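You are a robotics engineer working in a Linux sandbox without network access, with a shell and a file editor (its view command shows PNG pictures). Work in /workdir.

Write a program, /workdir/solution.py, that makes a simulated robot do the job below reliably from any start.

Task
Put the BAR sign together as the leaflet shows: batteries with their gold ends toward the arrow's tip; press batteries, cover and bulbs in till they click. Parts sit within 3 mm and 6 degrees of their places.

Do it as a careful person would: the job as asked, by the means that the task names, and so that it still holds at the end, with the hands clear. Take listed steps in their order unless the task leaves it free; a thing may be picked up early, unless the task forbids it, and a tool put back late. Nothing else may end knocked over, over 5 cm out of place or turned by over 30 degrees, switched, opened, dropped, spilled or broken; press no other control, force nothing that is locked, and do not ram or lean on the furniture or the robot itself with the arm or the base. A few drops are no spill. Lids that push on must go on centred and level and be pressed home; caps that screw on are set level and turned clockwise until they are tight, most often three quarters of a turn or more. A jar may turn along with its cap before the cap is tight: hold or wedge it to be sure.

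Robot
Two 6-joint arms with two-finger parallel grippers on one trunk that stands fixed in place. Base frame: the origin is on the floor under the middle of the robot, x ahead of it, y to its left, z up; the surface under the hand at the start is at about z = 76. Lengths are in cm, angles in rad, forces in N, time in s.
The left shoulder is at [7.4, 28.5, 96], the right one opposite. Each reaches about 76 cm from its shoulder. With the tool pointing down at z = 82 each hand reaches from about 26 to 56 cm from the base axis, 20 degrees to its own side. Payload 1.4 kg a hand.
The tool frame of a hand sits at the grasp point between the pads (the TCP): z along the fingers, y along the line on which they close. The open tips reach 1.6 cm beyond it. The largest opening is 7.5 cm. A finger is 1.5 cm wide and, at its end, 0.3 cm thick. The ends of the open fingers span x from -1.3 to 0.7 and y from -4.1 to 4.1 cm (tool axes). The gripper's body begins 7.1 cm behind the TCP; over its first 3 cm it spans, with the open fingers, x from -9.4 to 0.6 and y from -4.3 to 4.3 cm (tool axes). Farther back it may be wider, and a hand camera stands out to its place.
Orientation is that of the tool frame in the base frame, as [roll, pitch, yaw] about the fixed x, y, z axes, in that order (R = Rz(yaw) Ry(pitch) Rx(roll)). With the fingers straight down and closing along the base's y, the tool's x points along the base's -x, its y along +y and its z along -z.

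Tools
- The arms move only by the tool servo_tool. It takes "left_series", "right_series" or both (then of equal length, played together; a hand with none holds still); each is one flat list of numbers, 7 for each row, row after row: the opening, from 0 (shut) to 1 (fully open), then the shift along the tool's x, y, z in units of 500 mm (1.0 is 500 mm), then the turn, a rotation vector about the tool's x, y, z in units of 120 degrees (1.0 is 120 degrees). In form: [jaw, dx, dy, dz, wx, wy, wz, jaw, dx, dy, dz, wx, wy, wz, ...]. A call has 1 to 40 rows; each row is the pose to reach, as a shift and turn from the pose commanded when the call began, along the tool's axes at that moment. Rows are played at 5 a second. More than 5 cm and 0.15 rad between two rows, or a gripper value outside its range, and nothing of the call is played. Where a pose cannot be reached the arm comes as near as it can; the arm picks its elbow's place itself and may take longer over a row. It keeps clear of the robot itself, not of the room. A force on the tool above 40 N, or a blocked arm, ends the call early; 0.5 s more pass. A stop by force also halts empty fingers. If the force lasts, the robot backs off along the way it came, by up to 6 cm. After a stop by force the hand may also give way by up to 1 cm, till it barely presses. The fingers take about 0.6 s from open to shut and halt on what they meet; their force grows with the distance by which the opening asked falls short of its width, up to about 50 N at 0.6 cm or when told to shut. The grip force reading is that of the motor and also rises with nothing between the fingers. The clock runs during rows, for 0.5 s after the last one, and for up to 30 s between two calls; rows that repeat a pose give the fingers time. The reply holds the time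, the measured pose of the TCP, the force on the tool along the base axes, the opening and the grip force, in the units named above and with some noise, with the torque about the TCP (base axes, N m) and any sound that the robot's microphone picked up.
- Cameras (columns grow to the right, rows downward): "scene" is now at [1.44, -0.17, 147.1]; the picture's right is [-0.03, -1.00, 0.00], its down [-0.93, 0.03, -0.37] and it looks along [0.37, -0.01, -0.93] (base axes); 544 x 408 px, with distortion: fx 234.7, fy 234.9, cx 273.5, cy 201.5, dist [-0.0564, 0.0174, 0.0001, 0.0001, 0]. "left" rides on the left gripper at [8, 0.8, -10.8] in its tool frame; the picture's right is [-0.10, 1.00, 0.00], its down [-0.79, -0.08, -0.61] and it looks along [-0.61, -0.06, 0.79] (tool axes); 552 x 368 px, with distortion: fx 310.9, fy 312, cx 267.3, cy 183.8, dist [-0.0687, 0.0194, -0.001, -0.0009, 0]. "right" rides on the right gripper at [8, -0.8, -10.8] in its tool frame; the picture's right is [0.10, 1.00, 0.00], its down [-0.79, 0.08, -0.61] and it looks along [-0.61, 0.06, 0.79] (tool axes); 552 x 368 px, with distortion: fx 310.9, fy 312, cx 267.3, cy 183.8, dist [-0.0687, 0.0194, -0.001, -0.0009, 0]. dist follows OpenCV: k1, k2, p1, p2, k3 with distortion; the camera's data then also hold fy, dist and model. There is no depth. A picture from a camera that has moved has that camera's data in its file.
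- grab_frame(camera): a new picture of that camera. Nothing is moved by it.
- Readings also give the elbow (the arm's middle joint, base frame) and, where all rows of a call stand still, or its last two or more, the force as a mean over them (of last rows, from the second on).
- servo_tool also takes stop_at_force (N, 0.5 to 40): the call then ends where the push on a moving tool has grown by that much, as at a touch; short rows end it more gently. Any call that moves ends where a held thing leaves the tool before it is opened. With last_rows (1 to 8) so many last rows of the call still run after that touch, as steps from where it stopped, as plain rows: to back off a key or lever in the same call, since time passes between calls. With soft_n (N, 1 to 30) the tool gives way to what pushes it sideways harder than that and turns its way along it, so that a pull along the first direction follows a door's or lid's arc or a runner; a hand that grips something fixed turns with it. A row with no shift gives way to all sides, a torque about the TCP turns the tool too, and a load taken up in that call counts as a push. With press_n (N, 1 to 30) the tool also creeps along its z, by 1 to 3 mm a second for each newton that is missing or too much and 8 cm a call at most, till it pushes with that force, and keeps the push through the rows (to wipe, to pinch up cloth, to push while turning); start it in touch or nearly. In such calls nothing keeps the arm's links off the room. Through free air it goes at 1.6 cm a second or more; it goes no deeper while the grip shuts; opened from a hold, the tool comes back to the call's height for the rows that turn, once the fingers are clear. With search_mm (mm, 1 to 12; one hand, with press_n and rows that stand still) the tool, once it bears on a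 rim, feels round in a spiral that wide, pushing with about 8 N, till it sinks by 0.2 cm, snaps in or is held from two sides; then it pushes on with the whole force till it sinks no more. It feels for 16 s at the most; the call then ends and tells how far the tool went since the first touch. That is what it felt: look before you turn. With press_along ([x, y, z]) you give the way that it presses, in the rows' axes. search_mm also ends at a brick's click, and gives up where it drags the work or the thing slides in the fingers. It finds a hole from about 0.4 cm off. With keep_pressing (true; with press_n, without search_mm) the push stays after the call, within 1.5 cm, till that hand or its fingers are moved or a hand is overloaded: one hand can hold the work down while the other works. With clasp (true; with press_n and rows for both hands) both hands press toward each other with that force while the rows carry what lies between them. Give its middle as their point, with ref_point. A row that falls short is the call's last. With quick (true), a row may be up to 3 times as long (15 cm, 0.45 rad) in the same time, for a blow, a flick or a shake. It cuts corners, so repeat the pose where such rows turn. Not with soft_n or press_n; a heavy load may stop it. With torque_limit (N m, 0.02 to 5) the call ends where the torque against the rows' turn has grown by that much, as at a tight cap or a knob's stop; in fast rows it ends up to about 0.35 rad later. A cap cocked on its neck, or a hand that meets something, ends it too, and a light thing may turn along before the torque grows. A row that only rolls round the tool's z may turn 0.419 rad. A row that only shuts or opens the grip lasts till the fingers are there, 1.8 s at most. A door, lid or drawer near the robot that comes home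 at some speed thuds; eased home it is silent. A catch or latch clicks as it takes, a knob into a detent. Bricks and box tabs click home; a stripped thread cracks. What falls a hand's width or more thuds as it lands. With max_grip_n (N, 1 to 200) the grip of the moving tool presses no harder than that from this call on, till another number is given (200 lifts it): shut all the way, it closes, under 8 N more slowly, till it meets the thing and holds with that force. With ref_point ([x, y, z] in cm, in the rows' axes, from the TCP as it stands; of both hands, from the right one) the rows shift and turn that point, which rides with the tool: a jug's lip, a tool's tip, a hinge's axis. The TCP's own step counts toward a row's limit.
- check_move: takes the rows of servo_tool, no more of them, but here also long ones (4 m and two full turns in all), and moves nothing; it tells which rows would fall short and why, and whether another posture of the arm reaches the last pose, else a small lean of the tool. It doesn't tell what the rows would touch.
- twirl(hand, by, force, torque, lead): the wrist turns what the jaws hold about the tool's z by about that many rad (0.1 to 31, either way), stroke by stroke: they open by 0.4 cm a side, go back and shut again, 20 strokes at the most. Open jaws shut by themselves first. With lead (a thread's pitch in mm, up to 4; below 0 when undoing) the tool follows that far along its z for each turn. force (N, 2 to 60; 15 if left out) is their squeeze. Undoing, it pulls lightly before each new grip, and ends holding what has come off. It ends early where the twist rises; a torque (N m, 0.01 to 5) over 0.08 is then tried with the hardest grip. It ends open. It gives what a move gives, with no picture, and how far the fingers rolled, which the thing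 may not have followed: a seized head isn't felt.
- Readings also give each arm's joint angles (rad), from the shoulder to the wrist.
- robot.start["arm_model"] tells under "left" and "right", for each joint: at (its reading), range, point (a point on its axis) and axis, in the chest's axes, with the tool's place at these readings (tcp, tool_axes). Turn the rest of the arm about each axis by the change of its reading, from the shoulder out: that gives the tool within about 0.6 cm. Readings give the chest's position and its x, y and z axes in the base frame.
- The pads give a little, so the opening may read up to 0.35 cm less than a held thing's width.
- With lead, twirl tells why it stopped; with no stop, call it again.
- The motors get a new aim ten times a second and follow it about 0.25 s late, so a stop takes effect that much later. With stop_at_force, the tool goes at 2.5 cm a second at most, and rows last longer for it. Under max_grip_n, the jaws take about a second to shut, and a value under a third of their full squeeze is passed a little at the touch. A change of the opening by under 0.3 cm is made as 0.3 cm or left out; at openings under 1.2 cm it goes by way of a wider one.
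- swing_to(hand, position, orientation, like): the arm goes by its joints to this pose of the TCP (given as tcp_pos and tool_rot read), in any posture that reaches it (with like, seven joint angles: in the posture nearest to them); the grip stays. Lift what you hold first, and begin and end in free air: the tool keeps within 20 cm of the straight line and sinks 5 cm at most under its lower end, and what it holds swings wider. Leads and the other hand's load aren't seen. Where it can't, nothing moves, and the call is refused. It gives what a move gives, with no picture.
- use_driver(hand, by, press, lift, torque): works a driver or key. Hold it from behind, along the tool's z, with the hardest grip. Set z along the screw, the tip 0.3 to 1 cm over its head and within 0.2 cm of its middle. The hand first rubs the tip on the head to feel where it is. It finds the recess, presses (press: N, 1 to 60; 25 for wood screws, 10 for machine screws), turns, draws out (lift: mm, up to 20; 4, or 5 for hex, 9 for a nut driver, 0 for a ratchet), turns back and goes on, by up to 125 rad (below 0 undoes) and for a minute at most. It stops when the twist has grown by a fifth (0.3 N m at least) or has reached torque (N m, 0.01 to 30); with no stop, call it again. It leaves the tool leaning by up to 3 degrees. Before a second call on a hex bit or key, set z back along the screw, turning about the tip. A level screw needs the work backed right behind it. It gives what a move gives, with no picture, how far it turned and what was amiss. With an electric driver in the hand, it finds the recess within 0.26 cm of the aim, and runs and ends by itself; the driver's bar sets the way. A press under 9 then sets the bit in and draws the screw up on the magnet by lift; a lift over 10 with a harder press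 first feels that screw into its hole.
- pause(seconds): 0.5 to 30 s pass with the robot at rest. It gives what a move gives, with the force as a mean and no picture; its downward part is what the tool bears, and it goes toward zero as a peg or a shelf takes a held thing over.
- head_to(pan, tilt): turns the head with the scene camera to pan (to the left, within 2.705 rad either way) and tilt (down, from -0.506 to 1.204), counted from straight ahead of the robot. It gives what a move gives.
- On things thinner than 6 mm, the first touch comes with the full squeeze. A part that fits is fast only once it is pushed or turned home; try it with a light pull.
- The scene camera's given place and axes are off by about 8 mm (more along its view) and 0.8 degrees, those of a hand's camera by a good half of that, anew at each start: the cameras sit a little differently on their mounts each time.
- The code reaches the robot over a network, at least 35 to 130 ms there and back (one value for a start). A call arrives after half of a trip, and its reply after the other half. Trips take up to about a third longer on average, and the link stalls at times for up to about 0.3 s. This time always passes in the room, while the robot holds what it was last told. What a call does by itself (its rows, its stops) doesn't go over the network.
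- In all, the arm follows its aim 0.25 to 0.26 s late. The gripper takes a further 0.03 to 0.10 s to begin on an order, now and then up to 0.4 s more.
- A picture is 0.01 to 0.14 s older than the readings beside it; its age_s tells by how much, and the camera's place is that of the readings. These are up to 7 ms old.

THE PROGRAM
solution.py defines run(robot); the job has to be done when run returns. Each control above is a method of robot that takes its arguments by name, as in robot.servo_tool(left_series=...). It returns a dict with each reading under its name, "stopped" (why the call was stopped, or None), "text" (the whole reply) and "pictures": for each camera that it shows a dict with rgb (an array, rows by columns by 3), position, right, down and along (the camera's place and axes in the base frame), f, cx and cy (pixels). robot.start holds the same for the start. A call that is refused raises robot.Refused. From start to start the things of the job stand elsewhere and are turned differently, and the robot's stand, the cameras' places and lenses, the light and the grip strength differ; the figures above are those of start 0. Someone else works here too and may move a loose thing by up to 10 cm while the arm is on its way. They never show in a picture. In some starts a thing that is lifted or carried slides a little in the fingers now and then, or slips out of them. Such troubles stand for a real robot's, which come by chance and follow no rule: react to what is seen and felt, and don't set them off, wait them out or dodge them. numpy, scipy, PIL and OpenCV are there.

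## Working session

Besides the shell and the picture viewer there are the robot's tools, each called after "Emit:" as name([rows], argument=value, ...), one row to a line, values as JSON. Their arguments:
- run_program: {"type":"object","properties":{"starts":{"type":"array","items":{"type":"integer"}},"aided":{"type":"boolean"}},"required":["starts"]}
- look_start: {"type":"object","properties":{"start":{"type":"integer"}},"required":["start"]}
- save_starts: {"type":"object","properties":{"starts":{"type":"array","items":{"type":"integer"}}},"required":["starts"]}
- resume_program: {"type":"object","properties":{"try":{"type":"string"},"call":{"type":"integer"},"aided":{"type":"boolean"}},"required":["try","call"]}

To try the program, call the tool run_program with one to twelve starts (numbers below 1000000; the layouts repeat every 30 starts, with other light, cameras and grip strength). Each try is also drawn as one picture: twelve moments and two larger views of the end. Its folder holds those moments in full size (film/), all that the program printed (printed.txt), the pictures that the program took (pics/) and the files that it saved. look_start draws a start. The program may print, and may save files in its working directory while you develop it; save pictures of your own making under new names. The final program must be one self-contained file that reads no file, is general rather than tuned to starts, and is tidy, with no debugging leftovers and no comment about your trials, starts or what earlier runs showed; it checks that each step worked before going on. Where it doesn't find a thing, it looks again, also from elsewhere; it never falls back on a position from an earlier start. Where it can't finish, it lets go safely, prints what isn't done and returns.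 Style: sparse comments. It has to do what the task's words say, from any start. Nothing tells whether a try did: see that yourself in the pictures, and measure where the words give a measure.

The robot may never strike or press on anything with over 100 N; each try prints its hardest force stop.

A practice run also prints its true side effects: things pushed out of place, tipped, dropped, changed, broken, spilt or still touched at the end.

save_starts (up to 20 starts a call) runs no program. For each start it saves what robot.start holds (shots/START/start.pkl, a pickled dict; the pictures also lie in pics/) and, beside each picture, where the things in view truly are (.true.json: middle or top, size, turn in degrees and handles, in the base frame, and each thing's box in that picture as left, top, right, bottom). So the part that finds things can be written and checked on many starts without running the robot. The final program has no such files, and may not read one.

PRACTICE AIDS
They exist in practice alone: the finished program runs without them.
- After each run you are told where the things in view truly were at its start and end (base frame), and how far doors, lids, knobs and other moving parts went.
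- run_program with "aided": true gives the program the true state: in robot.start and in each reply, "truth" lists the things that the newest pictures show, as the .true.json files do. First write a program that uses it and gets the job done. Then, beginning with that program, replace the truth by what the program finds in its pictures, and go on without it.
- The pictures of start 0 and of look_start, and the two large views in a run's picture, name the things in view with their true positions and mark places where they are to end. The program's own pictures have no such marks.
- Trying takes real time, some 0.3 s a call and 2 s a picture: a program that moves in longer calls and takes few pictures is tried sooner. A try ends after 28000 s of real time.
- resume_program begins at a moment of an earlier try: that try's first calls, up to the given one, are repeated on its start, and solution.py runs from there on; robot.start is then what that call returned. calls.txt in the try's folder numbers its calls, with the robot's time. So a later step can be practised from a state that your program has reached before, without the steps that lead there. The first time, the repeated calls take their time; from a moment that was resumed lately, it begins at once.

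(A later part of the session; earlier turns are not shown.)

```bash
cd /workdir && cat src/e_arm.py
```

```text
# ---------------------------------------------------------------- arms

JOINTS = [0, 1, 3, 4, 5, 6]
# Learnt for each arm: six joint offsets, the sag of three joints, the base's shift, the first joint's play.
ERROR_SPREAD = np.array([0.04] * 6 + [0.012] * 3 + [1.5] * 3 + [0.002])
PLAY = np.array([0.0022, 0.0005, 0.0005, 0.0005, 0.001, 0.0005])
STIFFNESS = np.array([6000, 7500, 6500, 1100, 1000, 1000])


class Arm:
    def __init__(self, robot, side):
        self.robot, self.side = robot, side
        start, model = robot.start, robot.start['arm_model'][side]
        chest = pose(start['chest position'], rot(rotvec(np.array(start['chest axes']).T)))
        self.zero, self.limits = np.array(model['at'])[JOINTS], np.array(model['range'])[JOINTS]
        self.points = apply(chest, np.array(model['point'])[JOINTS])
        self.axes = unit(np.array(model['axis'])[JOINTS] @ chest[:3, :3].T)
        self.tool_at_zero = chest @ pose(model['tcp'], rot(rotvec(np.array(model['tool_axes']).T)))
        self.base = self.points[0]
        self.outward = np.sign(self.base[1])
        self.forget()
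        self.way = np.zeros(6)
        self.trail = np.outer([1, -1], [0.003, 0.007, 0.003, 0.006, 0.005, 0.004])
        self.heard, self.load = '', np.zeros((0, 3))
        self.note(start)
        self.command, self.aim, self.astray = self.read, self.q, False
        self.opening = self.width
        self.mount = inv(self.read) @ Picture(start['pictures'][side]).place

    def forget(self):
        self.errors, self.sightings = np.zeros(len(ERROR_SPREAD)), []

    def note(self, reply):
        turn = Rotation.from_euler('xyz', reply[self.side + '_tool_rot']).as_matrix()
        self.read = pose(reply[self.side + '_tcp_pos'], turn)
        self.q = self.inverse(self.read[None], np.array(reply[self.side + '_joint angles'])[JOINTS], False)[0][0]
        self.width = reply[self.side + '_width']
        self.force = np.array(reply[self.side + '_contact_force'])

    def chain(self, q):
        """Tool poses, joint points and joint axes for rows of joint angles."""
        T, points, axes = np.tile(np.eye(4), (len(q), 1, 1)), [], []
        for point, axis, angle in zip(self.points, self.axes, (q - self.zero).T):
            points.append(T[:, :3, :3] @ point + T[:, :3, 3])
            axes.append(T[:, :3, :3] @ axis)
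            link = np.tile(np.eye(4), (len(q), 1, 1))
            link[:, :3, :3] = Rotation.from_rotvec(np.outer(angle, axis)).as_matrix()
            link[:, :3, 3] = point - link[:, :3, :3] @ point
            T = T @ link
        return T @ self.tool_at_zero, np.stack(points, 1), np.stack(axes, 1)

    def true_chain(self, q, errors):
        T, points, axes = self.chain(q)
        true = q + errors[:6]
        levers = np.cross(axes[:, 1:4], T[:, None, :3, 3] - points[:, 1:4])[..., 2]
        true[:, 1:4] += errors[6:9] * levers / 40
        T, points, axes = self.chain(true)
        return pose(errors[9:12]) @ T, points + errors[9:12], axes

    def inverse(self, goals, q=None, true=True):
        """Joint angles for tool poses, and how far each set stays inside the joints' ranges."""
        if q is None:
            q = np.tile([0, 0.7, 1.3, 0.8, np.pi / 2, 0], (len(goals), 1))
            for joint, now, wanted in ((0, lambda T: T[:, :3, 3] - self.base, goals[:, :3, 3] - self.base),
                                       (5, lambda T: T[:, :3, 1], goals[:, :3, 1])):
                T, _, axes = self.chain(q)
                turn = np.arctan2(wanted[:, 1], wanted[:, 0]) - np.arctan2(now(T)[:, 1], now(T)[:, 0])
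                q[:, joint] += turn * np.sign(axes[:, joint, 2])
        q = np.broadcast_to(q, (len(goals), 6)).copy()
        busy, miss = np.arange(len(goals)), np.ones(len(goals))
        for _ in range(25):
            T, points, axes = self.true_chain(q[busy], self.errors) if true else self.chain(q[busy])
            turn = rotvec(goals[busy, :3, :3] @ T[:, :3, :3].transpose(0, 2, 1))
            e = np.c_[(goals[busy, :3, 3] - T[:, :3, 3]) / 30, turn]
            Jt = np.concatenate([np.cross(axes, T[:, None, :3, 3] - points) / 30, axes], 2)
            step = np.linalg.solve(Jt @ Jt.transpose(0, 2, 1) + 1e-5 * np.eye(6), Jt @ e[..., None])[..., 0]
            q[busy] += step / np.maximum(1, np.abs(step).max(1) / 0.4)[:, None]
            miss[busy] = np.abs(e).max(1)
            busy = busy[miss[busy] > 5e-5]
            if not len(busy):
                break
        q[:, [0, 5]] = (q[:, [0, 5]] + np.pi) % (2 * np.pi) - np.pi
        margin = np.minimum(q - self.limits[:, 0], self.limits[:, 1] - q)
        margin[:, 2] *= 0.6 * np.abs(margin[:, 2])  # a nearly straight elbow leaves little reach to spare
        return q, np.where(miss < 1e-3, margin.min(1), -1)

    def first_reached(self, goals, margin=0.25):
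        reached = self.inverse(np.array(goals))[1] > margin
        return goals[reached.argmax()] if reached.any() else None

    def predicted(self, q, way, errors):
        play = PLAY + np.eye(6)[0] * errors[12]
        return self.true_chain(np.atleast_2d(q - play * way), errors)[0]

    @property
    def tool(self):
        """Where the tool truly is, as far as is known."""
        return self.predicted(self.q, self.way, self.errors)[0]

    def learn(self, tool, info):
        """Refits the arm's errors with one more sighting of the tool's true pose."""
        floor = np.diag(np.square([0.0015] * 3 + [0.05] * 3))
        weight = np.linalg.cholesky(np.linalg.inv(np.linalg.inv(info + 1e-3 * np.eye(6)) + floor)).T
        self.sightings.append((self.q, self.way, tool, weight))
        q, way, seen, weights = (np.array(column) for column in zip(*self.sightings))

        def miss(errors):
            D = inv(seen) @ self.predicted(q, way, errors)
            return (weights @ np.c_[rotvec(D[:, :3, :3]), D[:, :3, 3]][..., None])[..., 0]

        prior = np.diag(1 / ERROR_SPREAD ** 2)
        for _ in range(3):
            r = miss(self.errors)
            J = np.array([(miss(self.errors + e) - r).ravel() for e in np.eye(len(prior)) * 1e-5]).T / 1e-5
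            weighted = J.T * np.repeat(1 / (1 + (r ** 2).sum(1) / 40), 6)
            self.errors = self.errors - np.linalg.solve(weighted @ J + prior, weighted @ r.ravel() + prior @ self.errors)

    def play(self, poses, opening=None, **options):
        """Sends commanded poses to the robot and tells whether all of them were played."""
        self.opening = float(np.clip(self.opening if opening is None else opening, 0, FULL))
        for i in range(0, len(poses), 40):
            moves = [between(self.command, T) for T in poses[i:i + 40]]
            rows = [np.r_[self.opening / FULL, d[3:] / 50, d[:3] / (120 * DEG)] for d in moves]
            reply = self.robot.servo_tool(**{self.side + '_series': np.ravel(rows).tolist()}, **options)
            self.note(reply)
            self.reply = reply
            self.heard += reply.get('heard') or ''
            self.command = poses[i:i + 40][-1]
            if reply['stopped'] or 'press_n' in options:
                self.command, self.aim, self.astray = self.read, self.q, True
                return False
        return True

    def rows(self, aims, pace=1.0):
        rows = []
        for a, b in zip(aims, aims[1:]):
            T = self.chain(np.linspace(a, b, 9))[0]
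            d = np.array([between(A, B) for A, B in zip(T, T[1:])])
            n = int(max(norm(d[:, 3:]).max() / 3.2, norm(d[:, :3]).max() / 0.11) * 8 / pace) + 1
            rows += list(self.chain(np.linspace(a, b, n + 1)[1:])[0])
        return rows

    def push(self, force, point, pace=0.4):
        """The joints are springs: aims them beyond where they stand so that a point of the hand pushes with this force."""
        _, points, axes = self.true_chain(self.q[None], self.errors)
        aim = self.q + np.cross(axes[0], point - points[0]) @ force / STIFFNESS
        rows = self.rows([self.aim, aim], pace)
        if self.play(rows + rows[-1:] * 2):
            self.aim = aim

    def follow(self, path, opening=None, pace=1.0, free=True, **options):
        """Moves through joint angles, leading each joint by as much as it is known to trail."""
        play = PLAY + np.eye(6)[0] * self.errors[12]
        last, way, aims = self.q - play * self.way, self.way, [self.aim]
        for q in path:
            way = np.where(np.abs(q - last) > 4e-4, np.sign(q - last), way)
            lead = np.where(way > 0, self.trail[1], self.trail[0]) * np.abs(way)
            aims.append(q + play * way - lead)
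            last = q
        rows = self.rows(aims, pace)
        before = self.q
        done = self.play(rows + rows[-1:], opening, **options)
        self.way = way
        if done:
            self.aim = aims[-1]
            if free and not self.astray:
                moved = (self.q - before) * way > 0.012
                side = (way > 0).astype(int)[moved]
                self.trail[side, moved] += 0.25 * (np.clip(self.q - self.aim, -0.02, 0.02)[moved] - self.trail[side, moved])
        return done

    def straight(self, *goals, **options):
        """Moves the tool along straight lines."""
        tools = []
        for start, goal in zip((self.tool,) + goals, goals):
            d = between(start, goal)
            n = int(max(norm(d[3:]) / 2.5, norm(d[:3]) / 0.09)) + 1
            tools += [start @ motion(d * (i + 1) / n) for i in range(n)]
        path, margin = self.inverse(np.array(tools), self.q)
        if margin.min() < 0:
            raise Trouble('a pose is out of reach')
        return self.follow(path, **options)

    def gaps(self, tools, boxes, width):
        """How clear of the boxes the hand and the points of its load stay at each pose."""
        balls = np.vstack([hand_points(width), np.c_[self.load, np.zeros(len(self.load))]])
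        P = balls[:, :3] @ tools[:, :3, :3].transpose(0, 2, 1) + tools[:, None, :3, 3]
        return (clearance(P, boxes) - balls[:, 3]).min(1)

    def travel(self, goal, boxes, opening=FULL):
        """Goes to a pose in free air, arching over whatever is in the way."""
        self.regain()
        end, margin = self.inverse(goal[None])
        if margin[0] < 0:
            raise Trouble('a pose is out of reach')
        tools = self.true_chain(np.linspace(self.q, end[0], 9), self.errors)[0]
        length = norm(np.diff(tools[:, :3, 3], axis=0)).sum() + 15 * norm(between(tools[0], goal)[:3])
        share = np.linspace(0, 1, int(length / 3) + 3)
        plain = self.q + np.outer(share, end[0] - self.q)
        tools = self.true_chain(plain, self.errors)[0]
        inward = unit((self.base - tools[:, :3, 3]) * (1, 1, 0))
        ramp = np.minimum(share, 1 - share) * length
        opening = self.opening if len(self.load) else opening
        best = None
        for up, back in ((0, 0), (2, 0), (3, 3), (5, 1), (6, 6), (9, 3), (10, 10), (14, 8), (16, 16)):
            arch = tools.copy()
            arch[:, :3, 3] += (up * Z + back * inward) * np.tanh(1.2 * ramp / (up + 1))[:, None]
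            path, margin = self.inverse(arch, plain)
            gaps = self.gaps(arch, boxes, max(self.width, opening))
            needed = np.minimum(1.8, np.minimum(gaps[0] + 0.2 * share * length, gaps[-1] + 0.2 * (1 - share) * length))
            short = (needed - gaps).max()
            if margin[1:].min() >= 0 and (best is None or short < best[0]):
                best = short, path
                if short < 0.05:
                    break
        if best is None or best[0] > 1.2:
            raise Trouble('no clear way')
        if not self.follow(best[1][1:], opening) and self.reply['stopped']:
            raise Trouble('the arm was stopped on its way')

    def grip(self, opening, **options):
        self.play([self.command] * 4, opening, **options)

    def regain(self):
        """After a stop the commanded pose is unknown; an absolute move in free air settles it again."""
        if self.astray:
            angles = Rotation.from_matrix(self.read[:3, :3]).as_euler('xyz')
            goal, q = self.read, self.q
            try:
                self.note(self.robot.swing_to(hand=self.side, position=goal[:3, 3].tolist(), orientation=angles.tolist(),
                                              like=np.insert(q, 2, 0).tolist()))
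            except self.robot.Refused:
                return
            self.command, self.aim, self.astray = goal, q, False

    def picture(self, mask=True):
        pic = Picture(self.robot.grab_frame(camera=self.side)['pictures'][self.side])
        pic.place = self.tool @ self.mount
        for piece in hand_outlines(self.width) if mask else []:
            pic.cover(apply(inv(self.mount), piece))
        return pic

    def measure_mount(self):
        """Finds how the camera sits on the hand from the outlines of its open fingers."""
        pic = self.picture(mask=False)
        fit = Fit(pic, self.tool, lambda eye: finger_edges(self.width), [0.004] * 3 + [0.4] * 3,
                  [24, 18, 12, 8, 5, 3, 2], pivot=pic.place)
        if fit.share > 0.7:
            self.mount = inv(fit.pose) @ pic.place
        return fit.share > 0.7
```

```bash
cd /workdir && cat src/f_room.py src/g_plan.py
```

```text
# ---------------------------------------------------------------- what is where

# Views for learning an arm's errors: the thing, a place in its frame, and the hand's azimuth, least tilt and roll.
VIEWS = {
    'left': [('sign', (0, -6, 14), -10, 20, 0), ('sign', (-9, -4, 9), 0, 25, 0), ('sign', (9, -5, 10), -20, 25, 0),
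             ('sign', (-13, -4, 8), 0, 20, 80), ('sign', (-4, -13, 10), 0, 10, -30), ('sign', (14, -13, 10), 10, 15, 0)],
    'right': [('sign', (15, -7, 14), 35, 22, 0), ('sign', (10, -11, 11), 50, 20, 0), ('sign', (17, -5, 8), 35, 28, 0),
              ('sign', (18, -14, 10), 40, 10, 30), ('board', (20, -10, 17), 0, 10, 0), ('board', (27, -4, 15), -5, 12, 0)],
}
TILTS = [rot(rot(Z * way * np.pi / 4) @ X * angle * DEG) for way in range(8) for angle in (8, 16, 24, 32)]


class Room:
    """Both arms, and what is known of the things on the table."""

    def __init__(self, robot):
        self.robot = robot
        self.arms = [Arm(robot, 'left'), Arm(robot, 'right')]
        self.board, self.sign, self.eye = Board(), Sign(), None
        self.parts = [Battery(), Battery(), Cover(), Tile('B', 'cream'), Tile('A', 'yellow'), Tile('R', 'teal')]
        self.parts += [Bulb(colour) for colour, places in SOCKETS.items() for _ in places]

    @property
    def loose(self):
        return [part for part in self.parts if not part.fitted]

    def solids(self, *skipped):
        things = [thing for thing in [self.board, self.sign] + self.parts if thing.pose is not None and thing not in skipped]
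        return [box for thing in things for box in carried(thing.pose, thing.solid)]

    def boxes(self, *skipped):
        """All that a hand has to keep clear of."""
        backdrop = [] if self.board.pose is None else carried(self.board.pose, self.board.backdrop)
        return [block((15, -120, TABLE - 10), (130, 120, TABLE))] + backdrop + self.solids(*skipped)

    def screens(self, *skipped):
        """All that can hide an edge from a camera."""
        fixed = [(self.board, [self.board.tray]), (self.sign, self.sign.fittings)]
        parts = [(B, half + 0.16) for B, half in self.solids(self.board, self.sign, *skipped)]
        return parts + [box for thing, boxes in fixed for box in carried(thing.pose, boxes)]

    def ground(self, *skipped):
        """A function that gives the height of the topmost surface under points."""
        def cell(P):
            return np.clip(np.round((P[..., :2] + (0, 100)) * 5), 0, 999).astype(np.int32)

        heights = np.full((1000, 1000), TABLE, np.float32)
        for C in sorted((apply(B, corners(half)) for B, half in self.solids(*skipped)), key=lambda C: C[:, 2].max()):
            cv2.fillConvexPoly(heights, cv2.convexHull(cell(C)), C[:, 2].max())
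        return lambda P: heights[tuple(np.moveaxis(cell(P), -1, 0)[::-1])]

    def park(self, arm):
        home = pose((20, 48 * arm.outward, TABLE + 23), DOWN)
        if norm(arm.tool[:3, 3] - home[:3, 3]) > 4:
            arm.travel(home, self.boxes())

    def use(self, arm):
        for other in self.arms:
            if other is not arm:
                self.park(other)

    def scene(self):
        """A picture from the head, with the arms out of the way."""
        self.use(None)
        pic = Picture(self.robot.grab_frame(camera='scene')['pictures']['scene'])
        if self.eye is not None:
            pic.place = self.eye
        return pic

    def find_board(self):
        """The board, level and at its known height, fixes the head camera's place."""
        top = TABLE + BOARD_HEIGHT
        places = grid(np.arange(40, 80, 1.5), np.arange(-35, 35, 1.5), np.arange(-110, -69, 4) * DEG)
        poses = np.array([level((x, y, top), yaw) for x, y, yaw in places])
        for pan, tilt in ((0, 0.95), (0, 1.1), (0.3, 0.9), (-0.3, 0.9)):
            self.robot.head_to(pan=pan, tilt=tilt)
            pic = self.scene()
            fit = best_fit((Fit(pic, guess, self.board.edges, [0.014] * 3 + [1.2] * 3, [5, 4, 3, 2], pivot=pic.place)
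                            for _, guess in search(pic, self.board, poses, (0, 0, 0.03, 1, 1, 0), 2)), 0.45, 60)
            if fit:
                self.board.pose = flat(fit.pose, top)
                self.eye = pic.place = self.board.pose @ inv(fit.pose) @ pic.place
                return pic
        raise Trouble('the board is not in sight')

    def find_sign(self, pic):
        sign = self.sign
        places = grid(np.arange(-36, 20, 1.5), np.arange(-15, 13, 1.5), np.arange(-40, 41, 5) * DEG)
        poses = np.array([self.board.pose @ level((x, y, 0), yaw) for x, y, yaw in places])
        fit = best_fit((Fit(pic, guess, sign.edges, (0.002, 0.002, 0.05, 1, 1, 0.05), [3, 2, 2, 1.5], carried(guess, sign.fittings))
                        for _, guess in search(pic, sign, poses, (0, 0, 0.05, 1, 1, 0), 2)), 0.45, 150)
        if not fit:
            raise Trouble('the sign is not in sight')
        sign.pose = flat(fit.pose, TABLE + BOARD_HEIGHT)

    def fit_target(self, target, arm, pic, rough=False):
        """Fits the sign or the board in a hand's picture. With rough, the arm may be far from where it is thought to be."""
        starts = [None]
        if rough:
            turns = np.arange(-14, 15, 1.75) * DEG
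            steps = grid(turns, turns, (-0.07, 0, 0.07), [0], [0], (-2, 0, 2))
            poses = pic.place @ np.array([motion(d) for d in steps]) @ inv(pic.place) @ target.pose
            starts = [T for _, T in search(pic, target, poses, [0.03] * 3 + [0.6] * 3, 5, 1.2)]
        spread = [0.05] * 3 + [2] * 3 if rough else [0.02] * 3 + [0.7] * 3
        fits = (Fit(pic, target.pose, target.edges, spread, reaches, self.screens(), pivot=arm.tool, start=start)
                for start in starts for reaches in ([7, 5, 3, 2], [13, 9, 5, 3, 2], [24, 18, 14, 10, 7, 4, 2, 2]))
        return best_fit(fits, 0.72 if rough else 0.66, 50, 0.85)

    def calibrate(self, arm):
        """Learns an arm's errors from several views of the sign and the board."""
        self.use(arm)
        arm.forget()
        for name, place, azimuth, tilt, roll in VIEWS[arm.side]:
            target = getattr(self, name)
            turns = [hand_turn(azimuth * DEG, (tilt + more) * DEG, roll * DEG) for more in range(0, 31, 5)]
            goal = arm.first_reached([pose(apply(target.pose, place), turn) for turn in turns])
            if goal is not None:
                arm.travel(goal, self.boxes())
                pic = arm.picture()
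                fit = (arm.sightings and self.fit_target(target, arm, pic)) or self.fit_target(target, arm, pic, rough=True)
                if fit:
                    arm.learn(target.pose @ inv(fit.pose) @ arm.tool, fit.info)
        return len(arm.sightings) >= 3

    def settled(self, part, places):
        """The poses in which a part can lie at these places: level, and tipped over a step where there is one."""
        ground, hull = self.ground(*self.loose), part.hull
        poses = np.array([pose(p) for p in places]).reshape(-1, 1, 4, 4) @ np.array(part.rests)
        poses = poses.reshape(-1, 4, 4)
        poses = poses[part.tips | (poses[:, 2, 2] < 0.9) | (poses[:, 2, 3] < TABLE + BOARD_HEIGHT + part.half[2] + 0.1)]
        found = [poses, self.board.pose @ part.homes]
        for some in np.array_split(poses, len(poses) // 500 + 1) if part.tips else []:
            tipped = some[np.ptp(ground(some[:, None, :3, 3] + hull @ some[:, :3, :3].transpose(0, 2, 1)), axis=1) > 0.5]
            turns = np.array(TILTS) @ tipped[:, None, :3, :3]
            P = hull @ turns.swapaxes(2, 3)
            heights = (ground(P + tipped[:, None, None, :3, 3]) - P[..., 2]).max(2)
            rows, lowest = np.arange(len(tipped)), heights.argmin(1)
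            tipped[:, :3, :3], tipped[:, 2, 3] = turns[rows, lowest], heights[rows, lowest]
            found.append(tipped)
        return np.concatenate(found)

    def hunt(self, part, pic, near=None, within=3.0):
        """Poses at which the picture seems to show such a part, with their likeness, best first."""
        if near is None:
            P = apply(self.board.pose, grid(np.arange(-54, 54, 0.8), np.arange(-34, 23, 0.8), [0]))
            if part.colour == 'black':
                P = P[norm(apply(inv(self.sign.pose), P) - HOLDER * X) > 3]
        else:
            P = near[:3, 3] + grid(*[np.arange(-within, within + 0.1, 0.5)] * 2, [0])
        P[:, 2] = self.ground(*self.loose)(P)
        column = P[:, None] + np.linspace(0.6, 2 * part.half[2], 5)[:, None] * Z
        shown = sample(pic.colour(part.colour) * pic.free, pic.pixels(column)).max(1) > 0.3
        poses = self.settled(part, P[shown & (apply(inv(pic.place), P)[:, 2] > 4)])
        if near is not None:
            poses = np.concatenate([poses[norm(poses[:, :2, 3] - near[:2, 3]) < 1.5 * within], [near]])
        others = self.solids(part, self.board, self.sign)
        spread = np.multiply(part.spread, (0.6, 0.6, 0.8, 0.9, 0.9, 0.4) if part.tips else (0, 0, 1, 1, 1, 0))
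        found = search(pic, part, poses[clearance(poses[:, :3, 3], others) > 0.3], spread, 8)
        return [item for item in found if clearance(item[1][:3, 3], others) > 0.3]

    def fit_part(self, part, pic, near, within=3.0):
        """Fits a loose part that lies about at the given pose."""
        screens, ground = self.screens(part), self.ground(*self.loose)
        fits = [Fit(pic, guess, part.edges, part.spread, [7, 5, 3, 2, 2], screens) for _, guess in self.hunt(part, pic, near, within)]
        resting = []
        for fit in fits:
            hull = apply(fit.pose, part.hull)
            if (hull[:, 2] - ground(hull)).min() < 0.8 and fit.pose[2, 3] > ground(fit.pose[:3, 3]) - 1.5:
                fit.score += 40 * likeness(pic, part, fit.pose[None])[0]
                resting.append(fit)
        return best_fit(resting, 0.62, 14)


# ---------------------------------------------------------------- choosing grips

NEVER = 1e3


class Planner(Room):
    """Chooses arms, holds and stopping places. Costs are sums of small risks; NEVER marks what cannot be done."""

    def costs(self, arm, tools, openings, boxes, spare):
        """The cost of standing at each tool pose, from the arm's stretch and the hand's nearness to the boxes."""
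        shape, tools = tools.shape[:-2], tools.reshape(-1, 4, 4)
        openings, cost = np.broadcast_to(openings, shape).ravel(), np.full(len(tools), NEVER)
        live = np.flatnonzero(norm((tools[:, :3, 3] - 20 * tools[:, :3, 2] - arm.base)[:, :2]) < 57)
        if len(live):
            margin = arm.inverse(shifted(tools[live], 3 * Z))[1]
            live, margin = live[margin > spare], margin[margin > spare]
            cost[live] = 20 * np.maximum(0.55 - margin, 0) ** 2
        for opening in np.unique(openings[live]):
            mine, balls = live[openings[live] == opening], hand_points(opening)
            P = balls[:, :3] @ tools[mine, :3, :3].transpose(0, 2, 1) + tools[mine, None, :3, 3]
            radius = np.broadcast_to(balls[:, 3] + 0.5 * (balls[:, 3] > 0), P.shape[:2])
            owner = np.broadcast_to(np.arange(len(mine))[:, None], P.shape[:2])
            P, radius, owner = P.reshape(-1, 3), radius.ravel(), owner.ravel()
            order = np.argsort(P[:, 2] - radius)
            P, radius, owner = P[order], radius[order], owner[order]
            bottom = P[:, 2] - radius
            for B, half in boxes:
                low = np.searchsorted(bottom, B[2, 3] + np.abs(B[2, :3]) @ half + 1)
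                gaps, near = np.full(len(mine), 9.0), clearance(P[:low], [(B, half)], 4.2) - radius[:low]
                np.minimum.at(gaps, owner[:low][near < 1], near[near < 1])
                cost[mine] += np.where(gaps > 0.04, 5 * np.exp(-np.maximum(gaps, 0) / 0.2), NEVER)
        return cost.reshape(shape)

    def least(self, arm, places, turns, extra, holds, room, boxes, spare=0.03):
        """For each place and hold, the least cost over the turns of the part, and the tool pose that gives it."""
        tools = places[:, None, None] @ np.array(turns)[None, None] @ np.array([hold[0] for hold in holds])[None, :, None]
        openings = np.minimum(np.array([hold[1] for hold in holds])[:, None] + room, FULL)
        cost = self.costs(arm, tools, openings, boxes, spare) + extra
        best = cost.argmin(2)
        i, j = np.indices(best.shape)
        return cost[i, j, best], tools[i, j, best], np.broadcast_to(openings, cost.shape)[i, j, best]

    def grasps(self, arm, part, holds, boxes):
        """Cost, tool pose and opening of picking the part up where it lies, for each hold."""
        twists = np.repeat(part.twists, len(part.twins))
        turns = [level((0, 0, 0), twist) @ twin for twist in part.twists for twin in part.twins]
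        widths = np.array([hold[1] for hold in holds])[:, None]
        needed = widths / np.cos(twists) + (2.0 + 2 * part.half[2]) * np.abs(np.tan(twists))
        extra = (twists / 0.2) ** 2 + np.where(needed > FULL - 0.4, NEVER, 0) + part.awkwardness(turns)
        return [column[0] for column in self.least(arm, part.pose[None], turns, extra, holds, np.round(needed - widths + part.room, 1), boxes)]

    def seatings(self, arm, part, seat, holds):
        """Cost and tool pose of putting the part in its seat, for each hold."""
        cost, tools, _ = self.least(arm, (self.sign.pose @ seat)[None], part.twins, part.awkwardness(part.twins), holds, 0.6,
                                    self.boxes(part), 0.03 if len(arm.load) else 0.14)
        return cost[0] + (np.arccos(-tools[0, :, 2, 2]) / (28 * DEG)) ** 4, tools[0]

    def stops(self, part):
        """Free, level places between the arms where the part can be set down, in all its turns."""
        places = apply(self.board.pose, grid(np.arange(-16, 13, 4), (-31, -26, -21, -10, -5), [0]))
        ground, ring = self.ground(part), grid(*[np.linspace(-1, 1, 9) * (norm(part.half[:2]) + 1.2)] * 2, [0])
        under = ground(places[:, None] + ring)
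        places[:, 2] = under.max(1) + part.half[2]
        places = places[(np.ptp(under, axis=1) < 0.05) & (under.max(1) < TABLE + BOARD_HEIGHT + 0.1) & (places[:, 0] > 30)]
        return np.array([level(p, yaw) for p in places for yaw in np.arange(part.stances) * np.pi / 8]).reshape(-1, 4, 4)

    def onward(self, part, seat, stops):
        """What it costs to pick the part up at each stop and seat it."""
        total, holds, boxes = np.full(len(stops), NEVER), part.holds, self.boxes(part)
        turns = [twin for twin in part.twins if twin[2, 2] > 0.9999]
        for arm in self.arms:
            cost = self.seatings(arm, part, seat, holds)[0] + [hold[2] for hold in holds]
            best = [i for i in np.argsort(cost)[:4] if cost[i] < NEVER]
            if best:
                picking = self.least(arm, stops, turns, 0, [holds[i] for i in best], part.room, boxes)[0]
                total = np.minimum(total, (picking + cost[best]).min(1))
        return np.minimum(total, 25 + 0.2 * norm(stops[:, :2, 3] - (38, 0)))

    def set_downs(self, arm, part, stops, hold):
        """Cost and tool pose of setting the part down at each stop; it may be let go leaning."""
        leans = [pose(R=rot(hold[0][:3, 1] * lean)) for lean in part.leans]
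        leans = [shifted(T, Z * (-part.half[2] - apply(T, part.hull)[:, 2].min())) for T in leans]
        turns = [twin @ lean for lean in leans for twin in part.twins if twin[2, 2] > 0.9999]
        extra = np.repeat(np.square(part.leans) * 30, len(turns) // len(leans))
        cost, tools, _ = self.least(arm, stops, turns, extra, [hold], part.room, self.boxes(part))
        return cost[:, 0], tools[:, 0]

    def plan(self, part, seat, direct=True, ignored=()):
        """The best way to pick the part up, as (cost, arm, hold, tool pose, opening): to seat it, or else to hand it on."""
        holds, boxes, ways, relays = part.holds, self.boxes(part, *ignored), [], []
        own = np.array([hold[2] for hold in holds])
        for arm in self.arms:
            cost, tools, openings = self.grasps(arm, part, holds, boxes)
            seated = cost + own + self.seatings(arm, part, seat, holds)[0]
            i = seated.argmin()
            ways += [(seated[i], arm, holds[i], tools[i], openings[i], True)] * direct
            kinds = {}
            for i in np.argsort(cost + own):
                if cost[i] < NEVER:
                    kinds.setdefault(tuple(np.round(holds[i][0][:3, 1])), []).append((cost[i] + own[i], arm, holds[i], tools[i], openings[i]))
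            relays += [way for kind in kinds.values() for way in kind[:2]]
        stops = self.stops(part)
        if relays and len(stops) and min([way[0] for way in ways], default=NEVER) > part.relay:
            onward = self.onward(part, seat, stops)
            ways += [(cost + part.relay + (self.set_downs(arm, part, stops, hold)[0] + onward).min(), arm, hold, tool, opening, False)
                     for cost, arm, hold, tool, opening in relays]
        best = min(ways, key=lambda way: way[0], default=None)
        return best if best and best[0] < NEVER else None
```

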